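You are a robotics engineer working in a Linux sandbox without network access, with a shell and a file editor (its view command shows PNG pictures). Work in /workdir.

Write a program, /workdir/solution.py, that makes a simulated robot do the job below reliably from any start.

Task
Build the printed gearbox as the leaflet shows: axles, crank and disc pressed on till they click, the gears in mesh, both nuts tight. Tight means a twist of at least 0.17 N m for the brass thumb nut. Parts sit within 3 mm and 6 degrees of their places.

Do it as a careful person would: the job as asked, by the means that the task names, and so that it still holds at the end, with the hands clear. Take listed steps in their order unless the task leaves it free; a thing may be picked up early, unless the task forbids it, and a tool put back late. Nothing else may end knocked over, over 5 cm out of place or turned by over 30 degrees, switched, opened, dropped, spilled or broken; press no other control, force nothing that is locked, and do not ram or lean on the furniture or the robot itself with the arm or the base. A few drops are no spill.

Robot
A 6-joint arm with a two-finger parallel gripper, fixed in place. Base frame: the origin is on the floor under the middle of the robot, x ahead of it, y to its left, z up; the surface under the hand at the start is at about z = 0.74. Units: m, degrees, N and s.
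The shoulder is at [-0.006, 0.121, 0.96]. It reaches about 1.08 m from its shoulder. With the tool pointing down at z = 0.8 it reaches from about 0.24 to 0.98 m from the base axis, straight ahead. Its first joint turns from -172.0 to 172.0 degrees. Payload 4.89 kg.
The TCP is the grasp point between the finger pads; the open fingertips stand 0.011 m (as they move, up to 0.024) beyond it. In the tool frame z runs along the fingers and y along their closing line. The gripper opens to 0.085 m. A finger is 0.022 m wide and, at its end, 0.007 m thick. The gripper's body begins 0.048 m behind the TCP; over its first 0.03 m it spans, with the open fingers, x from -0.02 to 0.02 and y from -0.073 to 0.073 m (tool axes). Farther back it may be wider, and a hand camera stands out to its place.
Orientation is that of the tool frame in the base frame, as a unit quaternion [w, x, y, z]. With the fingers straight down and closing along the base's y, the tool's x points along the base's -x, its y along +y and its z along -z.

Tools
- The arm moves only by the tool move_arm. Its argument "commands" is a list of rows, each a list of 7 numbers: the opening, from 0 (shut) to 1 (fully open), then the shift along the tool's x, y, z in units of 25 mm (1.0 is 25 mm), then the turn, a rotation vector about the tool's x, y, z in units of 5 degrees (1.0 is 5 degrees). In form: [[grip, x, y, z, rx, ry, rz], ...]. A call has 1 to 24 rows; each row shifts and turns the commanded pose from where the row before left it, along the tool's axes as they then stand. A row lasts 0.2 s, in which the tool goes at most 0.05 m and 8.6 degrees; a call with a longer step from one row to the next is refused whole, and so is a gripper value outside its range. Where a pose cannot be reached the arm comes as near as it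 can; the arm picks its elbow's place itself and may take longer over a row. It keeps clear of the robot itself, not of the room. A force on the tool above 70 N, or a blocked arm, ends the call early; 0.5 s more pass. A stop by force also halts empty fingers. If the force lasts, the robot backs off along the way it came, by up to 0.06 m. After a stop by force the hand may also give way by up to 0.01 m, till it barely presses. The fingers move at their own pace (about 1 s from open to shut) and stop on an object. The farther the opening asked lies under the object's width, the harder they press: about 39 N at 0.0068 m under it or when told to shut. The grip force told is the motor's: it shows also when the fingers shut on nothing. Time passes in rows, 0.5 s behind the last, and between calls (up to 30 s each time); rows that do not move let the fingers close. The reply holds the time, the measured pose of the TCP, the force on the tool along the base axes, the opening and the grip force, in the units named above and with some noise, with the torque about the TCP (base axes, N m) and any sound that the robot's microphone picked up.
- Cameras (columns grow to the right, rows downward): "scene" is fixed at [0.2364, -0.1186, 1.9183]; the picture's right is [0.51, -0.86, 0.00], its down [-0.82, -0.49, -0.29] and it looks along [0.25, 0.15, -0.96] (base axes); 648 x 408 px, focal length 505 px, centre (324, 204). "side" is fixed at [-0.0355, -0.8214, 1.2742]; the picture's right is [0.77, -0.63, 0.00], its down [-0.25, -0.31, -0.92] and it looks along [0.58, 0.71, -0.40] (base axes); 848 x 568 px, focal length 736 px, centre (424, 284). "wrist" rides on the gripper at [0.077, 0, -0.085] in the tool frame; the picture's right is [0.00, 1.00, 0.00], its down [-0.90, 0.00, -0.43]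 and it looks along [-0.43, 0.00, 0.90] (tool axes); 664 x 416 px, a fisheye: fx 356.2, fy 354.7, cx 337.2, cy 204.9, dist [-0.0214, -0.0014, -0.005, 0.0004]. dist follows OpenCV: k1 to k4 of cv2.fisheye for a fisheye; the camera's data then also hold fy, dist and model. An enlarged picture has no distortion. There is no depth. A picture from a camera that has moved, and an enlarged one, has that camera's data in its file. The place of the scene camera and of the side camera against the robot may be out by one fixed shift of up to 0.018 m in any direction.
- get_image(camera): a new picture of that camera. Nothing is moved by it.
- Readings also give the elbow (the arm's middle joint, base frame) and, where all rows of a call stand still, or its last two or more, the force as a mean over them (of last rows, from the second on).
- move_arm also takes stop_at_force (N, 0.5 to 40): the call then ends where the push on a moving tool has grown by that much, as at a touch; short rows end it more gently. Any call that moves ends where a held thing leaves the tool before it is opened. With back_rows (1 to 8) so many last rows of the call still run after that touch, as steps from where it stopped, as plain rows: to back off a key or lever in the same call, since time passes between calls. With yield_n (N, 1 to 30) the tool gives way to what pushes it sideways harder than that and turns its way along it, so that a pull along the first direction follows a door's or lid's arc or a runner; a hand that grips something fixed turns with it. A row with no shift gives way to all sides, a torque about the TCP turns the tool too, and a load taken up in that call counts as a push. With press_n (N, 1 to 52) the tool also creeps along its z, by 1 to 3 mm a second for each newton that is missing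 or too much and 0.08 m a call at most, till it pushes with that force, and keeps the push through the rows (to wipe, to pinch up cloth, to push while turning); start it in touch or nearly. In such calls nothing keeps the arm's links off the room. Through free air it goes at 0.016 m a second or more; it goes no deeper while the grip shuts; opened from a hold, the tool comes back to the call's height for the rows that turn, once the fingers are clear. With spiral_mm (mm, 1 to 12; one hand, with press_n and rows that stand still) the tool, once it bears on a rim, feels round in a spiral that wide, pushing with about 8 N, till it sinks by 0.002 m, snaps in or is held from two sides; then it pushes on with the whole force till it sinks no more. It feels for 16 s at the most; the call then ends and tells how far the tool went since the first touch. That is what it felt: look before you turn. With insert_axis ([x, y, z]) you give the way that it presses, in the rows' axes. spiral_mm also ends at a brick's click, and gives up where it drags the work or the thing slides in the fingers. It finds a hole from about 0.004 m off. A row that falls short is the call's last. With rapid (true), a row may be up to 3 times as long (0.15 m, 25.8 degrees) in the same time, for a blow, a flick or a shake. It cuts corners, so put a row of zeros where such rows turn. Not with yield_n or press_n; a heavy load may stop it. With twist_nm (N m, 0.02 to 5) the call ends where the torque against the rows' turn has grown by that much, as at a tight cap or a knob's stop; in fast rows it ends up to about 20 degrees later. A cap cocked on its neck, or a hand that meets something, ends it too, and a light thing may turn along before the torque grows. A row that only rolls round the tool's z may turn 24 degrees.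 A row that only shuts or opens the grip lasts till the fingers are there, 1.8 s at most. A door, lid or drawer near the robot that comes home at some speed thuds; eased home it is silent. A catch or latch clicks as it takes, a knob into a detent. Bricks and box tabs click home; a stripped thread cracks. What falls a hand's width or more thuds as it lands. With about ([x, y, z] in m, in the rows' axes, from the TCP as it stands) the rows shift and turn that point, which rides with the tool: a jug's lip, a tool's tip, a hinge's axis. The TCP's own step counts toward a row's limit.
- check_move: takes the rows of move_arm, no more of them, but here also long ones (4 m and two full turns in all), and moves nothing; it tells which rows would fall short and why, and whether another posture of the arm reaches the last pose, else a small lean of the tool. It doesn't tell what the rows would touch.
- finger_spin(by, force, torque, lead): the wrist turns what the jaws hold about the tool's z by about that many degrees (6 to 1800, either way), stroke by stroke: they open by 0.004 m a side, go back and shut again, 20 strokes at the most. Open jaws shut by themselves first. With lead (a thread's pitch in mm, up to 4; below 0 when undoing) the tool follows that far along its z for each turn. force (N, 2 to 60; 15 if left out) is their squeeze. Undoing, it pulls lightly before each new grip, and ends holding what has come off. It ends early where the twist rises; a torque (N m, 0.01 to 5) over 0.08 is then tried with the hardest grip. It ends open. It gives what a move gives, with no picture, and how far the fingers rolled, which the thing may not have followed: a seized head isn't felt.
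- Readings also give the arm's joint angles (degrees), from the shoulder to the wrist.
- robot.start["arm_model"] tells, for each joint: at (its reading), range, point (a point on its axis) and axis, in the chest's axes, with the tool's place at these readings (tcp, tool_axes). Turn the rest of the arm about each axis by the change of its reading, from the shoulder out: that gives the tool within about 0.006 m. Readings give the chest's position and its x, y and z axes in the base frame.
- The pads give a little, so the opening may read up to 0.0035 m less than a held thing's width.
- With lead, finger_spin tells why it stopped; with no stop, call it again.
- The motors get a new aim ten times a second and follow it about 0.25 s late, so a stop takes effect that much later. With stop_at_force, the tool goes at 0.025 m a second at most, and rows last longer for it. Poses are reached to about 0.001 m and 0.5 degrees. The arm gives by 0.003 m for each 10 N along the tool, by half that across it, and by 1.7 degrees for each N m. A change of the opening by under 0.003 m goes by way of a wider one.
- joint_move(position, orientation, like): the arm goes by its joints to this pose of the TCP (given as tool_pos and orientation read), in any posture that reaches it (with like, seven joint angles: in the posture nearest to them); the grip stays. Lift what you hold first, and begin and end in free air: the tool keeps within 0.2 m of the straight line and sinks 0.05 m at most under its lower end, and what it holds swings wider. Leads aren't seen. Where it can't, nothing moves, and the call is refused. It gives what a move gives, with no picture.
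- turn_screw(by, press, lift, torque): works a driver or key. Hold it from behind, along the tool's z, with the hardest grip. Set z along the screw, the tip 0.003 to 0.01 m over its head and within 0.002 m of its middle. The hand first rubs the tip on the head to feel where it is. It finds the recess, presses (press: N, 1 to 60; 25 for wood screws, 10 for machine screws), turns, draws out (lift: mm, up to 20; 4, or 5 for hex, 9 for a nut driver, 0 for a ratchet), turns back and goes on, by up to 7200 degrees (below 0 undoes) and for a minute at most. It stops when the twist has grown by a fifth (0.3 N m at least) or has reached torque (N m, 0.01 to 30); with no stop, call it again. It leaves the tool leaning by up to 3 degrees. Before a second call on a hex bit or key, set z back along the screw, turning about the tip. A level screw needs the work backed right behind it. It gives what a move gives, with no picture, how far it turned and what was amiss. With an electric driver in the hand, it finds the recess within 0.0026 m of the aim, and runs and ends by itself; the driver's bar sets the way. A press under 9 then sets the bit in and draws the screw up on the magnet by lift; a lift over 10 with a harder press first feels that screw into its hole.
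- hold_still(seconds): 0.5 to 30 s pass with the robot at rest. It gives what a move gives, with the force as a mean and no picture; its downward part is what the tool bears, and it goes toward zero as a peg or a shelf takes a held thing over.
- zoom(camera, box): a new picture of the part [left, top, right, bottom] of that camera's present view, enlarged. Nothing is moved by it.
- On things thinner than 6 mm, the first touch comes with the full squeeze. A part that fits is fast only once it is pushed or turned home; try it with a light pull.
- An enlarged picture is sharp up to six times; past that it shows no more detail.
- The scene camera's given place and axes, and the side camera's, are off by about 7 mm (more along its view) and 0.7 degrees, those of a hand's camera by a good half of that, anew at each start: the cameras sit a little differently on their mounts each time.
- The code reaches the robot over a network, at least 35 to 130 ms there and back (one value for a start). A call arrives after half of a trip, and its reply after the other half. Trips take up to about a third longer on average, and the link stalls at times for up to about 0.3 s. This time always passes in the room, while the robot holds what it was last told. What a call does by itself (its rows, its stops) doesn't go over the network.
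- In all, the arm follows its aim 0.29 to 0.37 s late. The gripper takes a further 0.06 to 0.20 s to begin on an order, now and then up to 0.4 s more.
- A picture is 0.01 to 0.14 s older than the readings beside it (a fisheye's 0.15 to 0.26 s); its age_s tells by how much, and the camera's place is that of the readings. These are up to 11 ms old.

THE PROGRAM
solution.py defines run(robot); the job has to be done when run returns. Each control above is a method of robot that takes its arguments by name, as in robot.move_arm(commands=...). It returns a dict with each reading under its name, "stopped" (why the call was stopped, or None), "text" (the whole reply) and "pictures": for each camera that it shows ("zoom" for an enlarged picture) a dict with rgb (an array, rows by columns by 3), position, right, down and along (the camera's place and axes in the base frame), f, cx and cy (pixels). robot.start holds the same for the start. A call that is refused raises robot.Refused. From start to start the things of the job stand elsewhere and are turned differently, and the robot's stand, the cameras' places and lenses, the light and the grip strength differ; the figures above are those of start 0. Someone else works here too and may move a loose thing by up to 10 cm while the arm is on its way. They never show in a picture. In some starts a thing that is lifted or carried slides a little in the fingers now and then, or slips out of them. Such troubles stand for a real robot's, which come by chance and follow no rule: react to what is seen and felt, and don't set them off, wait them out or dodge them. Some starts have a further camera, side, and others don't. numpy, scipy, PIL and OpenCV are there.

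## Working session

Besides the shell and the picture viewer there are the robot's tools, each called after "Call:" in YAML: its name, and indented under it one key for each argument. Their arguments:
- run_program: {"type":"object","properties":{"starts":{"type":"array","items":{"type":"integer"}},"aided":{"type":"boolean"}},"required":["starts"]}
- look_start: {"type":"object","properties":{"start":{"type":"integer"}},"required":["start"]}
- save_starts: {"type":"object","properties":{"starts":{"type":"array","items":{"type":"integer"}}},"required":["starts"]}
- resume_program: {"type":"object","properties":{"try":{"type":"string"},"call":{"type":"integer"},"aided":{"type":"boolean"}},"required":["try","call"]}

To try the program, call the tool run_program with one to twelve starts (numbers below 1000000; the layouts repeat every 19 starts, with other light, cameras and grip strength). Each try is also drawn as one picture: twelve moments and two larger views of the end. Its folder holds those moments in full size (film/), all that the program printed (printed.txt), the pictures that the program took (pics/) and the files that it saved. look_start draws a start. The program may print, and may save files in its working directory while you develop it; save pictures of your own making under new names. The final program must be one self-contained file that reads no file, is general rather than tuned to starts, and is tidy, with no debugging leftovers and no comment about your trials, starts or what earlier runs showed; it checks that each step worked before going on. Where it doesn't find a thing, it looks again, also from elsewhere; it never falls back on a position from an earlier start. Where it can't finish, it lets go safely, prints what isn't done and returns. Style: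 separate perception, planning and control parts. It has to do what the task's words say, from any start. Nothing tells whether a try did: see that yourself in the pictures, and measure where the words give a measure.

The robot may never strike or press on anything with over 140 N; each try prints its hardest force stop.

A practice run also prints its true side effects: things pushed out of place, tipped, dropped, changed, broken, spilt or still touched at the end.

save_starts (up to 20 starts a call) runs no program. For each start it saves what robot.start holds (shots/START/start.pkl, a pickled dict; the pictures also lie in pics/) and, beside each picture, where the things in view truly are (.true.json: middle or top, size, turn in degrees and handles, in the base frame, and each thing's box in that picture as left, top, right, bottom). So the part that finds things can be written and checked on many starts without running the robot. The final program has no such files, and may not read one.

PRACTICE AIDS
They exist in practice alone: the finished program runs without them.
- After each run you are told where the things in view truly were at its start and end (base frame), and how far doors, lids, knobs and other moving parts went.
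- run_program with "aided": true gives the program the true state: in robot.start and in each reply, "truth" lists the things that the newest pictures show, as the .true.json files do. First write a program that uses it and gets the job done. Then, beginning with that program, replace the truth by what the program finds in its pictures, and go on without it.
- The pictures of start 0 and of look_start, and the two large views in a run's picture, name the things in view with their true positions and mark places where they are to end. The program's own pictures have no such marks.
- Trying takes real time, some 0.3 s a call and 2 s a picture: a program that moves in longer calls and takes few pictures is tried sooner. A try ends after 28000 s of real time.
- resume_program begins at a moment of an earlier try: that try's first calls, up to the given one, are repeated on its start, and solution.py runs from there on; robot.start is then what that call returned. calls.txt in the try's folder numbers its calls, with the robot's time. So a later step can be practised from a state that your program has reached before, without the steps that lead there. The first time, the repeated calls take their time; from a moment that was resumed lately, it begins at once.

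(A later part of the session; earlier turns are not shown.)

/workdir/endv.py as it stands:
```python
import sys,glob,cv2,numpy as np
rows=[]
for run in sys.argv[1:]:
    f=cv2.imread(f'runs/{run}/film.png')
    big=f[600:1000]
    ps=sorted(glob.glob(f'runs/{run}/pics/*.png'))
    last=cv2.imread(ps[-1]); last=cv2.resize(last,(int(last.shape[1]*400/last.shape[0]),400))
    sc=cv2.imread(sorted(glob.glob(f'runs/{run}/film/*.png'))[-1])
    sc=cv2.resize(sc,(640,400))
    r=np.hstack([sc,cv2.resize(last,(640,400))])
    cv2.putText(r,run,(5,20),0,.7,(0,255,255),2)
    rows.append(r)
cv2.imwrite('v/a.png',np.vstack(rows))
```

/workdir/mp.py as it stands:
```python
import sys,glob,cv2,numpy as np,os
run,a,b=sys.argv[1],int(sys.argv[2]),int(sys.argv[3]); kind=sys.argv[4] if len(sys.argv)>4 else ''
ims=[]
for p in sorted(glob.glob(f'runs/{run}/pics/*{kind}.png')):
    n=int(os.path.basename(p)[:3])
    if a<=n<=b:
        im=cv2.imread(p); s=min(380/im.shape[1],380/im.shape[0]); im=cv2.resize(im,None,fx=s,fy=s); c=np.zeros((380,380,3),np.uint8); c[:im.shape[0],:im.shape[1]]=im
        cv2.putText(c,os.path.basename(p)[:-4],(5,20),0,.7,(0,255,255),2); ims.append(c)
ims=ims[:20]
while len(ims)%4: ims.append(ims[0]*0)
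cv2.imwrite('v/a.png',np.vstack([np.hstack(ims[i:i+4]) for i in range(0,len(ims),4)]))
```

View /workdir/v/a.png

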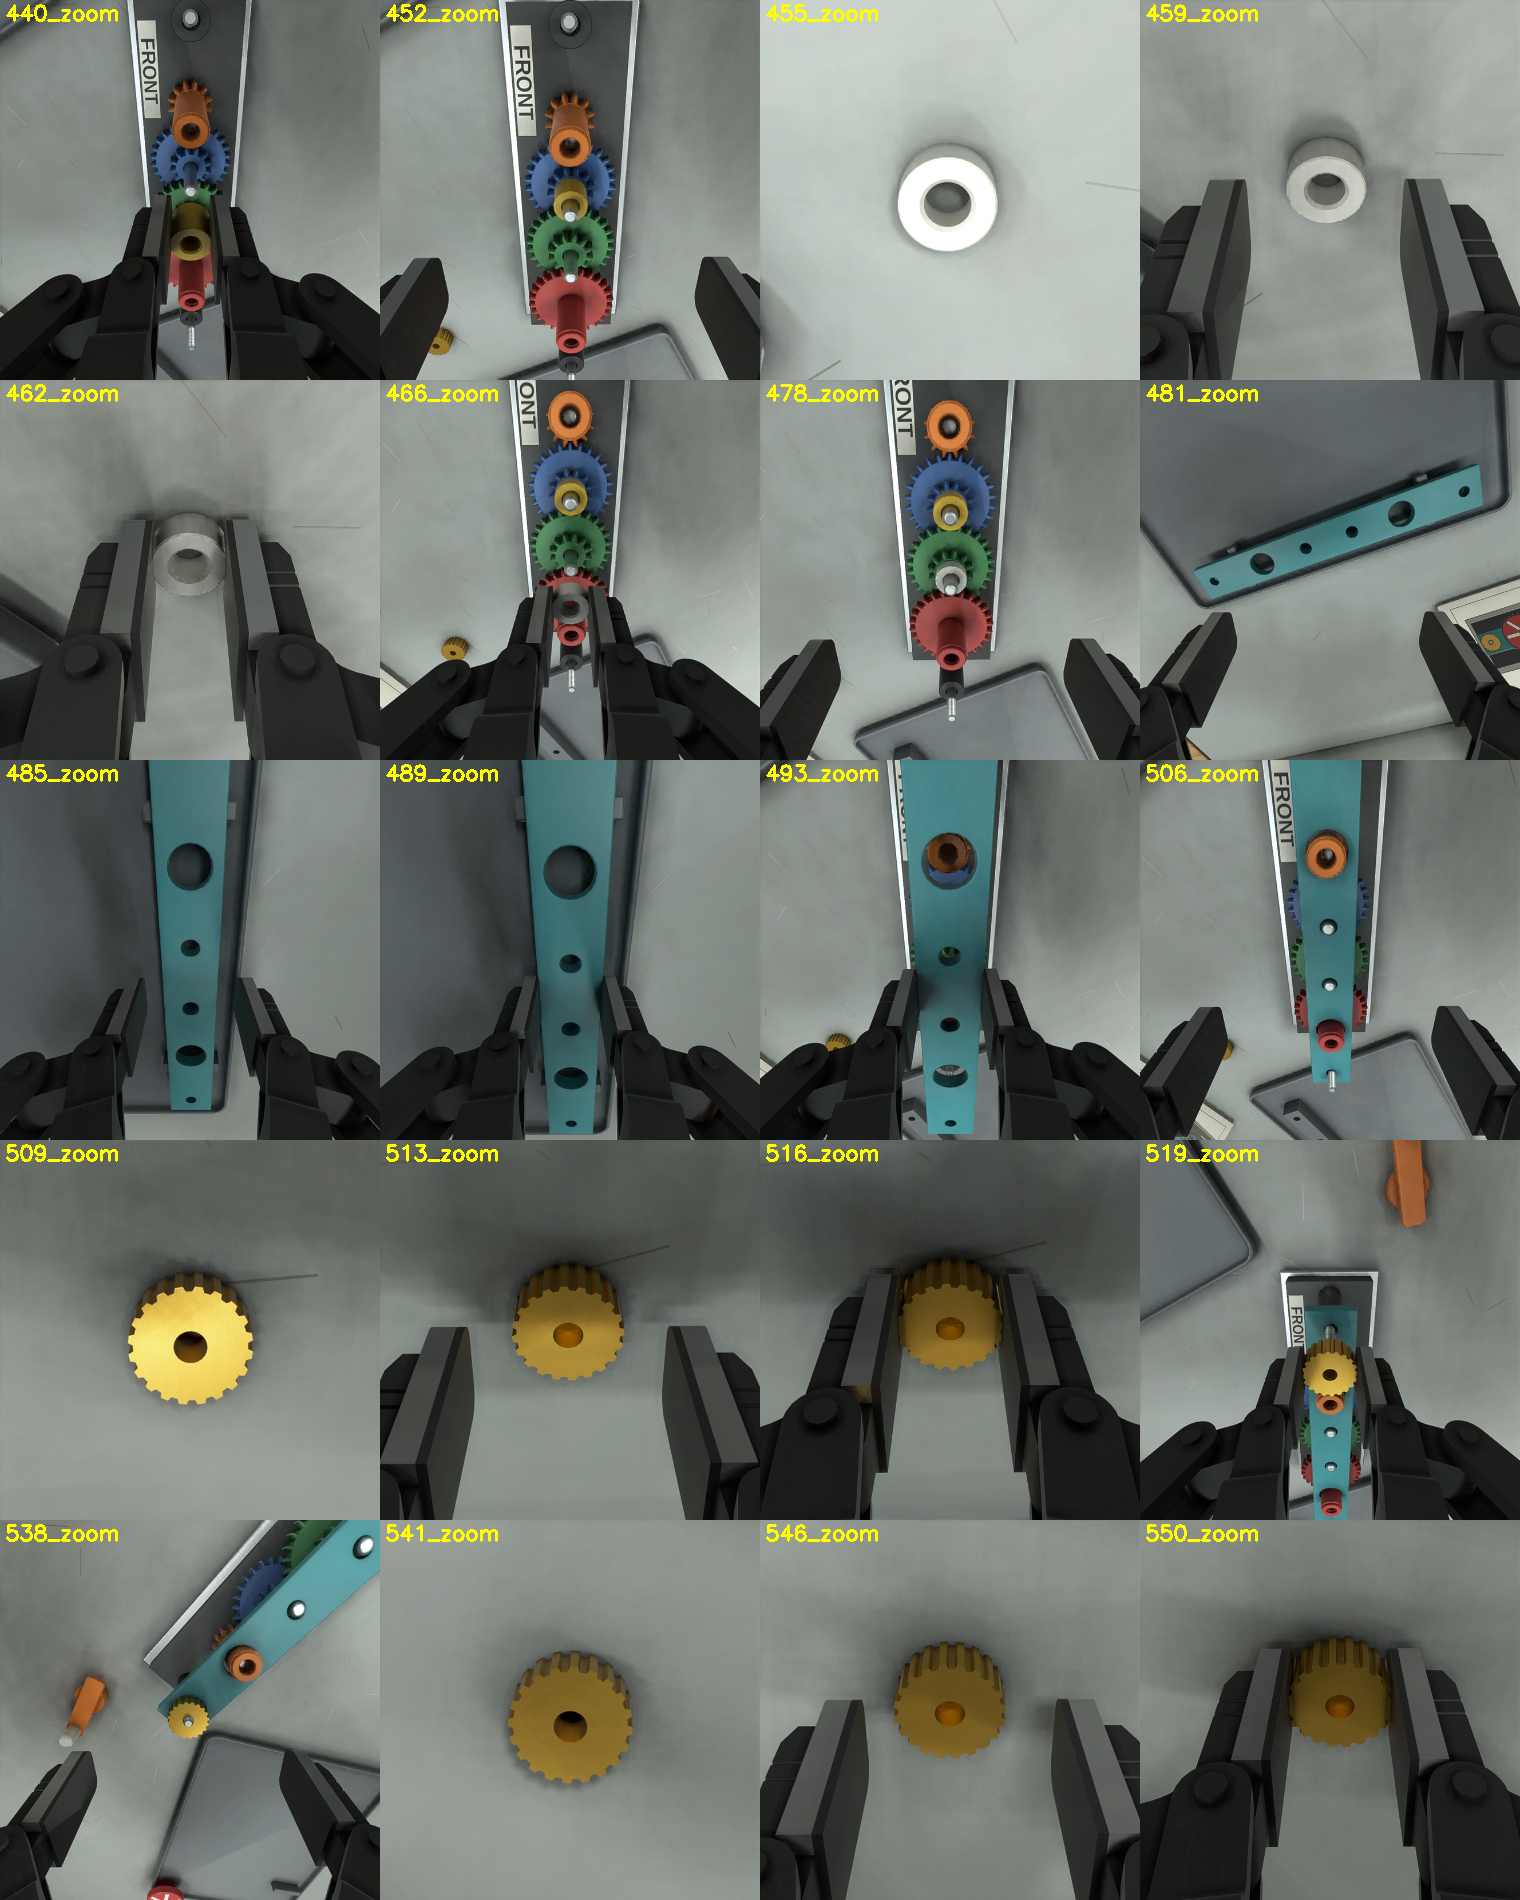

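Call:
run_program:
  starts: [89,90,91,92,93,94,95,96]

```text
start 89: the program ran to its end; ended at 1372 s after 634 calls; force stops 0; side effects: none; picture: runs/027_start89/film.png
truly, at the start (base frame, m): gearbox base middle [0.624, 0.17, 0.785], turned -89.0 degrees; short spacer middle [0.596, 0.481, 0.75], turned 93.0 degrees; medium spacer middle [0.78, 0.28, 0.749], turned -148.0 degrees; long spacer middle [0.55, 0.435, 0.759], turned -139.0 degrees; medium spacer middle [0.787, 0.327, 0.749], turned 177.0 degrees; short spacer middle [0.725, 0.255, 0.744], turned -25.0 degrees; orange tall pinion middle [0.658, -0.153, 0.779], turned 116.0 degrees; blue double gear middle [0.833, -0.137, 0.749], turned 133.0 degrees; green double gear middle [0.392, -0.149, 0.749], turned -59.0 degrees; red output gear middle [0.667, -0.083, 0.765], turned -5.0 degrees; bridge bar middle [0.728, -0.135, 0.762], turned -90.0 degrees; bridge pillar middle [0.549, 0.207, 0.763], turned 21.0 degrees; bridge pillar middle [0.555, 0.396, 0.769], turned -121.0 degrees; steel axle middle [0.716, 0.545, 0.781], turned -90.0 degrees; steel axle middle [0.716, 0.485, 0.781], turned -90.0 degrees; steel axle middle [0.716, 0.425, 0.781], turned -90.0 degrees
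truly, at the end (base frame, m): gearbox base middle [0.625, 0.17, 0.785], turned -89.0 degrees; short spacer middle [0.625, 0.151, 0.802], turned 153.0 degrees; medium spacer middle [0.625, 0.151, 0.771], turned -45.0 degrees; long spacer middle [0.626, 0.112, 0.775], turned 56.0 degrees; medium spacer middle [0.625, 0.189, 0.798], turned -107.0 degrees; short spacer middle [0.625, 0.189, 0.766], turned 60.0 degrees; orange tall pinion middle [0.624, 0.229, 0.795], turned 174.0 degrees; blue double gear middle [0.625, 0.19, 0.78], turned -102.0 degrees; green double gear middle [0.625, 0.151, 0.789], turned 69.0 degrees; red output gear middle [0.626, 0.112, 0.808], turned -78.0 degrees; bridge bar middle [0.625, 0.169, 0.812], turned 91.0 degrees; bridge pillar middle [0.624, 0.274, 0.785], turned 96.0 degrees; bridge pillar middle [0.627, 0.067, 0.785], turned 122.0 degrees; steel axle middle [0.626, 0.112, 0.783], turned 151.0 degrees; steel axle middle [0.625, 0.151, 0.783], turned -29.0 degrees; steel axle middle [0.625, 0.19, 0.783], turned -29.0 degrees
the medium spacer at x = 19 mm: there is no way to it
the bridge bar at x = 0 mm: it slipped out of the fingers
The gearbox is built.

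start 90: the program ran to its end; ended at 1387 s after 648 calls; force stops 0; side effects: none; picture: runs/027_start90/film.png
truly, at the start (base frame, m): gearbox base middle [0.685, 0.098, 0.785], turned -90.0 degrees; short spacer middle [0.584, 0.409, 0.75], turned -175.0 degrees; medium spacer middle [0.771, 0.546, 0.755], turned 126.0 degrees; long spacer middle [0.78, 0.595, 0.753], turned 32.0 degrees; medium spacer middle [0.98, 0.376, 0.749], turned -94.0 degrees; short spacer middle [0.721, 0.417, 0.75], turned -148.0 degrees; orange tall pinion middle [0.667, -0.065, 0.779], turned -52.0 degrees; blue double gear middle [0.703, -0.275, 0.755], turned -90.0 degrees; green double gear middle [0.52, -0.074, 0.749], turned -109.0 degrees; red output gear middle [0.522, -0.258, 0.759], turned 81.0 degrees; bridge bar middle [0.778, -0.185, 0.762], turned -90.0 degrees; bridge pillar middle [0.922, 0.372, 0.763], turned 100.0 degrees; bridge pillar middle [0.631, 0.283, 0.769], turned -70.0 degrees; steel axle middle [0.748, 0.508, 0.781], turned -89.0 degrees; steel axle middle [0.749, 0.448, 0.781], turned -89.0 degrees; steel axle middle [0.751, 0.388, 0.781], turned -89.0 degrees
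truly, at the end (base frame, m): gearbox base middle [0.685, 0.098, 0.785], turned -90.0 degrees; short spacer middle [0.685, 0.079, 0.802], turned 95.0 degrees; medium spacer middle [0.685, 0.079, 0.771], turned 6.0 degrees; long spacer middle [0.685, 0.04, 0.775], turned -83.0 degrees; medium spacer middle [0.685, 0.118, 0.798], turned 179.0 degrees; short spacer middle [0.685, 0.118, 0.766], turned 123.0 degrees; orange tall pinion middle [0.685, 0.157, 0.795], turned 59.0 degrees; blue double gear middle [0.685, 0.118, 0.78], turned -131.0 degrees; green double gear middle [0.685, 0.079, 0.789], turned -168.0 degrees; red output gear middle [0.686, 0.04, 0.808], turned 29.0 degrees; bridge bar middle [0.685, 0.099, 0.812], turned -90.0 degrees; bridge pillar middle [0.686, -0.006, 0.785], turned 4.0 degrees; bridge pillar middle [0.684, 0.203, 0.785], turned 6.0 degrees; steel axle middle [0.685, 0.04, 0.783], turned 151.0 degrees; steel axle middle [0.685, 0.079, 0.783], turned 151.0 degrees; steel axle middle [0.685, 0.118, 0.783], turned 167.0 degrees
the crank at x = -58 mm: it did not click
The gearbox is built.

start 91: the program ran to its end; ended at 1385 s after 630 calls; force stops 0; side effects: none; picture: runs/027_start91/film.png
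truly, at the start (base frame, m): gearbox base middle [0.668, 0.06, 0.785], turned -90.0 degrees; short spacer middle [0.573, 0.214, 0.744], turned -12.0 degrees; medium spacer middle [0.578, 0.099, 0.749], turned 126.0 degrees; long spacer middle [0.476, 0.397, 0.753], turned -127.0 degrees; medium spacer middle [0.807, 0.525, 0.749], turned -46.0 degrees; short spacer middle [0.941, 0.398, 0.744], turned 178.0 degrees; orange tall pinion middle [0.828, 0.024, 0.773], turned 61.0 degrees; blue double gear middle [0.922, -0.184, 0.749], turned 161.0 degrees; green double gear middle [0.492, -0.169, 0.749], turned -147.0 degrees; red output gear middle [0.669, -0.277, 0.765], turned -80.0 degrees; bridge bar middle [0.778, -0.235, 0.762], turned -90.0 degrees; bridge pillar middle [0.838, 0.231, 0.763], turned 176.0 degrees; bridge pillar middle [0.544, 0.49, 0.763], turned 80.0 degrees; steel axle middle [0.766, 0.445, 0.781], turned -90.0 degrees; steel axle middle [0.766, 0.385, 0.781], turned -90.0 degrees; steel axle middle [0.766, 0.325, 0.781], turned -90.0 degrees
truly, at the end (base frame, m): gearbox base middle [0.666, 0.061, 0.785], turned -90.0 degrees; short spacer middle [0.666, 0.081, 0.766], turned -118.0 degrees; medium spacer middle [0.667, 0.042, 0.771], turned 37.0 degrees; long spacer middle [0.666, 0.003, 0.775], turned 113.0 degrees; medium spacer middle [0.666, 0.081, 0.798], turned 164.0 degrees; short spacer middle [0.666, 0.042, 0.802], turned 88.0 degrees; orange tall pinion middle [0.666, 0.119, 0.795], turned 52.0 degrees; blue double gear middle [0.666, 0.081, 0.78], turned 106.0 degrees; green double gear middle [0.666, 0.042, 0.789], turned 178.0 degrees; red output gear middle [0.667, 0.003, 0.808], turned -128.0 degrees; bridge bar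 middle [0.666, 0.062, 0.812], turned -90.0 degrees; bridge pillar middle [0.666, 0.166, 0.785], turned -93.0 degrees; bridge pillar middle [0.666, -0.042, 0.785], turned -41.0 degrees; steel axle middle [0.666, 0.003, 0.783], turned 150.0 degrees; steel axle middle [0.666, 0.042, 0.783], turned 165.0 degrees; steel axle middle [0.666, 0.081, 0.783], turned 165.0 degrees
the thumb nut at x = 104 mm: it slipped out of the fingers
The gearbox is built.

start 92: the program ran to its end; ended at 1250 s after 534 calls; force stops 0; side effects: none; picture: runs/027_start92/film.png
truly, at the start (base frame, m): gearbox base middle [0.47, 0.0, 0.785], turned -41.0 degrees; short spacer middle [0.365, 0.332, 0.744], turned 169.0 degrees; medium spacer middle [0.739, 0.082, 0.749], turned -163.0 degrees; long spacer middle [0.701, 0.175, 0.759], turned -74.0 degrees; medium spacer middle [0.592, 0.432, 0.755], turned 64.0 degrees; short spacer middle [0.877, 0.309, 0.744], turned -178.0 degrees; orange tall pinion middle [0.694, -0.08, 0.773], turned -105.0 degrees; blue double gear middle [0.419, -0.294, 0.749], turned -83.0 degrees; green double gear middle [0.588, -0.381, 0.755], turned -123.0 degrees; red output gear middle [0.825, -0.268, 0.759], turned -46.0 degrees; bridge bar middle [0.678, -0.285, 0.762], turned -90.0 degrees; bridge pillar middle [0.54, 0.181, 0.769], turned -72.0 degrees; bridge pillar middle [0.643, 0.368, 0.769], turned -116.0 degrees; steel axle middle [0.674, 0.397, 0.781], turned -89.0 degrees; steel axle middle [0.675, 0.337, 0.781], turned -89.0 degrees; steel axle middle [0.676, 0.277, 0.781], turned -89.0 degrees
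truly, at the end (base frame, m): gearbox base middle [0.467, 0.001, 0.785], turned -41.0 degrees; short spacer middle [0.453, 0.014, 0.766], turned 99.0 degrees; medium spacer middle [0.482, -0.012, 0.771], turned 160.0 degrees; long spacer middle [0.511, -0.037, 0.775], turned -100.0 degrees; medium spacer middle [0.452, 0.014, 0.798], turned -65.0 degrees; short spacer middle [0.482, -0.012, 0.802], turned 142.0 degrees; orange tall pinion middle [0.423, 0.039, 0.795], turned -41.0 degrees; blue double gear middle [0.452, 0.014, 0.78], turned -98.0 degrees; green double gear middle [0.482, -0.012, 0.789], turned -98.0 degrees; red output gear middle [0.511, -0.037, 0.808], turned -54.0 degrees; bridge bar middle [0.467, 0.002, 0.812], turned -41.0 degrees; bridge pillar middle [0.389, 0.069, 0.785], turned -113.0 degrees; bridge pillar middle [0.546, -0.067, 0.785], turned -173.0 degrees; steel axle middle [0.511, -0.037, 0.783], turned -145.0 degrees; steel axle middle [0.482, -0.012, 0.783], turned -145.0 degrees; steel axle middle [0.453, 0.014, 0.783], turned -145.0 degrees
The gearbox is built.

start 93: the program ran to its end; ended at 1427 s after 674 calls; force stops 0; side effects: none; picture: runs/027_start93/film.png
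truly, at the start (base frame, m): gearbox base middle [0.636, 0.017, 0.785], turned 100.0 degrees; short spacer middle [0.869, 0.325, 0.744], turned 170.0 degrees; medium spacer middle [1.011, 0.394, 0.749], turned -148.0 degrees; long spacer middle [0.6, 0.403, 0.753], turned 37.0 degrees; medium spacer middle [0.58, 0.285, 0.749], turned 157.0 degrees; short spacer middle [0.726, 0.266, 0.75], turned -147.0 degrees; orange tall pinion middle [0.52, -0.331, 0.773], turned 124.0 degrees; blue double gear middle [0.764, -0.288, 0.755], turned -96.0 degrees; green double gear middle [0.522, -0.131, 0.749], turned 35.0 degrees; red output gear middle [0.832, 0.051, 0.759], turned -27.0 degrees; bridge bar middle [0.828, -0.285, 0.762], turned -90.0 degrees; bridge pillar middle [0.52, 0.154, 0.763], turned -130.0 degrees; bridge pillar middle [0.937, 0.346, 0.763], turned 80.0 degrees; steel axle middle [0.816, 0.395, 0.781], turned -90.0 degrees; steel axle middle [0.816, 0.335, 0.781], turned -90.0 degrees; steel axle middle [0.816, 0.275, 0.781], turned -90.0 degrees
truly, at the end (base frame, m): gearbox base middle [0.636, 0.017, 0.785], turned 100.0 degrees; short spacer middle [0.632, 0.037, 0.802], turned 90.0 degrees; medium spacer middle [0.639, -0.001, 0.798], turned 124.0 degrees; long spacer middle [0.625, 0.075, 0.775], turned -73.0 degrees; medium spacer middle [0.633, 0.036, 0.771], turned 63.0 degrees; short spacer middle [0.639, -0.001, 0.766], turned 118.0 degrees; orange tall pinion middle [0.646, -0.04, 0.795], turned 99.0 degrees; blue double gear middle [0.639, -0.002, 0.78], turned -148.0 degrees; green double gear middle [0.632, 0.036, 0.789], turned -7.0 degrees; red output gear middle [0.626, 0.075, 0.808], turned -101.0 degrees; bridge bar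 middle [0.635, 0.018, 0.812], turned -80.0 degrees; bridge pillar middle [0.654, -0.085, 0.785], turned 150.0 degrees; bridge pillar middle [0.618, 0.12, 0.785], turned -7.0 degrees; steel axle middle [0.625, 0.075, 0.783], turned 177.0 degrees; steel axle middle [0.632, 0.036, 0.783], turned 175.0 degrees; steel axle middle [0.639, -0.002, 0.783], turned 176.0 degrees
the thumb nut at x = -104 mm: it is no longer where it was
the thumb nut at x = -104 mm: it is no longer where it was
the crank at x = -58 mm: it slipped out of the fingers
The gearbox is built.

start 94: the program ran to its end; ended at 1199 s after 543 calls; force stops 0; side effects: none; picture: runs/027_start94/film.png
truly, at the start (base frame, m): gearbox base middle [0.541, 0.049, 0.785], turned -167.0 degrees; short spacer middle [0.663, 0.33, 0.75], turned -88.0 degrees; medium spacer middle [0.816, -0.024, 0.749], turned 92.0 degrees; long spacer middle [0.602, 0.175, 0.759], turned -107.0 degrees; medium spacer middle [0.74, 0.242, 0.755], turned -105.0 degrees; short spacer middle [0.536, 0.154, 0.744], turned -21.0 degrees; orange tall pinion middle [0.645, -0.475, 0.773], turned 154.0 degrees; blue double gear middle [0.742, -0.046, 0.749], turned -49.0 degrees; green double gear middle [0.669, -0.179, 0.755], turned -13.0 degrees; red output gear middle [0.514, -0.194, 0.759], turned 153.0 degrees; bridge bar middle [0.778, -0.285, 0.762], turned -90.0 degrees; bridge pillar middle [0.559, 0.327, 0.763], turned -127.0 degrees; bridge pillar middle [0.709, 0.495, 0.763], turned 3.0 degrees; steel axle middle [0.766, 0.395, 0.781], turned -90.0 degrees; steel axle middle [0.766, 0.335, 0.781], turned -90.0 degrees; steel axle middle [0.766, 0.275, 0.781], turned -90.0 degrees
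truly, at the end (base frame, m): gearbox base middle [0.541, 0.05, 0.785], turned -167.0 degrees; short spacer middle [0.522, 0.045, 0.802], turned -90.0 degrees; medium spacer middle [0.56, 0.054, 0.798], turned 120.0 degrees; long spacer middle [0.484, 0.037, 0.775], turned -94.0 degrees; medium spacer middle [0.522, 0.045, 0.771], turned -93.0 degrees; short spacer middle [0.56, 0.054, 0.766], turned -8.0 degrees; orange tall pinion middle [0.597, 0.063, 0.795], turned -136.0 degrees; blue double gear middle [0.56, 0.054, 0.78], turned -29.0 degrees; green double gear middle [0.522, 0.045, 0.789], turned 34.0 degrees; red output gear middle [0.484, 0.037, 0.808], turned -150.0 degrees; bridge bar middle [0.541, 0.05, 0.812], turned 13.0 degrees; bridge pillar middle [0.642, 0.073, 0.785], turned -130.0 degrees; bridge pillar middle [0.439, 0.026, 0.785], turned -15.0 degrees; steel axle middle [0.484, 0.037, 0.783], turned -92.0 degrees; steel axle middle [0.522, 0.046, 0.783], turned -92.0 degrees; steel axle middle [0.56, 0.054, 0.783], turned -92.0 degrees
The gearbox is built.

start 95: the program ran to its end; ended at 1206 s after 535 calls; force stops 0; side effects: none; picture: runs/027_start95/film.png
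truly, at the start (base frame, m): gearbox base middle [0.403, -0.026, 0.785], turned 21.0 degrees; short spacer middle [0.369, 0.183, 0.744], turned 33.0 degrees; medium spacer middle [0.342, 0.268, 0.749], turned -43.0 degrees; long spacer middle [0.703, 0.105, 0.753], turned 81.0 degrees; medium spacer middle [0.425, 0.09, 0.749], turned 151.0 degrees; short spacer middle [0.526, 0.104, 0.744], turned -123.0 degrees; orange tall pinion middle [0.689, 0.014, 0.773], turned 88.0 degrees; blue double gear middle [0.674, -0.499, 0.749], turned 120.0 degrees; green double gear middle [0.692, -0.064, 0.749], turned -59.0 degrees; red output gear middle [0.587, -0.27, 0.765], turned -106.0 degrees; bridge bar middle [0.695, -0.274, 0.762], turned -88.0 degrees; bridge pillar middle [0.654, 0.487, 0.763], turned 56.0 degrees; bridge pillar middle [0.57, 0.525, 0.763], turned -86.0 degrees; steel axle middle [0.666, 0.395, 0.781], turned -90.0 degrees; steel axle middle [0.666, 0.335, 0.781], turned -90.0 degrees; steel axle middle [0.666, 0.275, 0.781], turned -90.0 degrees
truly, at the end (base frame, m): gearbox base middle [0.402, -0.025, 0.785], turned 21.0 degrees; short spacer middle [0.42, -0.018, 0.802], turned 40.0 degrees; medium spacer middle [0.384, -0.032, 0.798], turned -52.0 degrees; long spacer middle [0.456, -0.004, 0.775], turned 84.0 degrees; medium spacer middle [0.42, -0.018, 0.771], turned 173.0 degrees; short spacer middle [0.384, -0.032, 0.766], turned -100.0 degrees; orange tall pinion middle [0.347, -0.046, 0.795], turned 133.0 degrees; blue double gear middle [0.384, -0.032, 0.78], turned -166.0 degrees; green double gear middle [0.42, -0.018, 0.789], turned -19.0 degrees; red output gear middle [0.456, -0.004, 0.808], turned -45.0 degrees; bridge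 bar middle [0.402, -0.025, 0.812], turned 21.0 degrees; bridge pillar middle [0.305, -0.062, 0.785], turned 48.0 degrees; bridge pillar middle [0.499, 0.013, 0.785], turned -80.0 degrees; steel axle middle [0.456, -0.004, 0.783], turned -83.0 degrees; steel axle middle [0.42, -0.018, 0.783], turned -84.0 degrees; steel axle middle [0.384, -0.032, 0.783], turned -80.0 degrees
The gearbox is built.

start 96: the program ran to its end; ended at 1398 s after 687 calls; force stops 0; side effects: none; picture: runs/027_start96/film.png
truly, at the start (base frame, m): gearbox base middle [0.584, 0.17, 0.785], turned -14.0 degrees; short spacer middle [0.756, 0.275, 0.744], turned -75.0 degrees; medium spacer middle [0.643, 0.639, 0.749], turned 138.0 degrees; long spacer middle [0.902, 0.464, 0.753], turned 113.0 degrees; medium spacer middle [0.793, 0.284, 0.749], turned -6.0 degrees; short spacer middle [0.475, 0.469, 0.744], turned -60.0 degrees; orange tall pinion middle [0.659, -0.039, 0.779], turned -105.0 degrees; blue double gear middle [0.927, -0.163, 0.749], turned -10.0 degrees; green double gear middle [0.482, -0.02, 0.749], turned 12.0 degrees; red output gear middle [0.699, -0.194, 0.765], turned -168.0 degrees; bridge bar middle [0.778, -0.135, 0.762], turned -90.0 degrees; bridge pillar middle [0.838, 0.602, 0.763], turned 173.0 degrees; bridge pillar middle [0.604, 0.522, 0.769], turned -150.0 degrees; steel axle middle [0.766, 0.545, 0.781], turned -90.0 degrees; steel axle middle [0.766, 0.485, 0.781], turned -90.0 degrees; steel axle middle [0.766, 0.425, 0.781], turned -90.0 degrees
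truly, at the end (base frame, m): gearbox base middle [0.583, 0.17, 0.785], turned -14.0 degrees; short spacer middle [0.564, 0.174, 0.766], turned -133.0 degrees; medium spacer middle [0.602, 0.165, 0.771], turned 79.0 degrees; long spacer middle [0.639, 0.156, 0.775], turned 115.0 degrees; medium spacer middle [0.564, 0.175, 0.798], turned -166.0 degrees; short spacer middle [0.601, 0.165, 0.802], turned -104.0 degrees; orange tall pinion middle [0.526, 0.184, 0.795], turned -104.0 degrees; blue double gear middle [0.564, 0.174, 0.78], turned -1.0 degrees; green double gear middle [0.602, 0.165, 0.789], turned 36.0 degrees; red output gear middle [0.639, 0.156, 0.808], turned -162.0 degrees; bridge bar middle [0.582, 0.17, 0.812], turned -14.0 degrees; bridge pillar middle [0.684, 0.144, 0.785], turned 135.0 degrees; bridge pillar middle [0.481, 0.195, 0.785], turned 166.0 degrees; steel axle middle [0.639, 0.156, 0.783], turned -134.0 degrees; steel axle middle [0.601, 0.165, 0.783], turned -135.0 degrees; steel axle middle [0.564, 0.175, 0.783], turned -119.0 degrees
The gearbox is built.
```

```bash
cd /workdir; python endv.py $(ls runs | grep ^027); cp v/a.png v/b.png; python mp.py 027_start90 590 700 zoom; tail -70 runs/027_start90/calls.txt | tr '\n' ';'
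```

```text
579 1240.6 s move_arm;580 1276.6 s finger_spin;581 1278.1 s move_arm;582 1279.0 s move_arm;583 1280.6 s move_arm;584 1282.1 s move_arm;585 1284.1 s move_arm;586 1284.2 s zoom;587 1287.9 s move_arm;588 1288.0 s zoom;589 1288.2 s get_image;590 1290.0 s move_arm;591 1293.0 s move_arm;592 1293.1 s zoom;593 1296.1 s move_arm;594 1297.9 s move_arm;595 1298.0 s zoom;596 1299.8 s move_arm;597 1304.6 s move_arm;598 1304.7 s zoom;599 1307.0 s move_arm;600 1308.6 s move_arm;601 1311.9 s move_arm;602 1313.4 s move_arm;603 1314.5 s move_arm;604 1316.7 s move_arm;605 1318.6 s move_arm;606 1320.3 s move_arm;607 1321.5 s move_arm;608 1322.6 s move_arm;609 1322.7 s zoom;610 1325.4 s move_arm;611 1329.6 s move_arm;612 1332.8 s move_arm;613 1334.6 s move_arm;614 1336.1 s move_arm;615 1338.2 s move_arm;616 1339.8 s move_arm;617 1340.1 s zoom;618 1345.0 s move_arm;619 1345.1 s zoom;620 1345.3 s get_image;621 1346.7 s move_arm;622 1349.1 s move_arm;623 1350.6 s move_arm;624 1350.8 s zoom;625 1352.7 s move_arm;626 1355.1 s move_arm;627 1355.2 s zoom;628 1357.0 s move_arm;629 1361.6 s move_arm;630 1361.8 s zoom;631 1363.5 s move_arm;632 1364.8 s move_arm;633 1366.2 s move_arm;634 1367.5 s move_arm;635 1368.9 s move_arm;636 1370.2 s move_arm;637 1373.0 s move_arm;638 1374.5 s move_arm;639 1375.6 s move_arm;640 1377.4 s move_arm;641 1378.9 s move_arm;642 1380.5 s move_arm;643 1380.6 s zoom;644 1381.8 s move_arm;645 1383.0 s move_arm;646 1384.1 s move_arm;647 1386.1 s move_arm;648 1387.2 s move_arm;
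```

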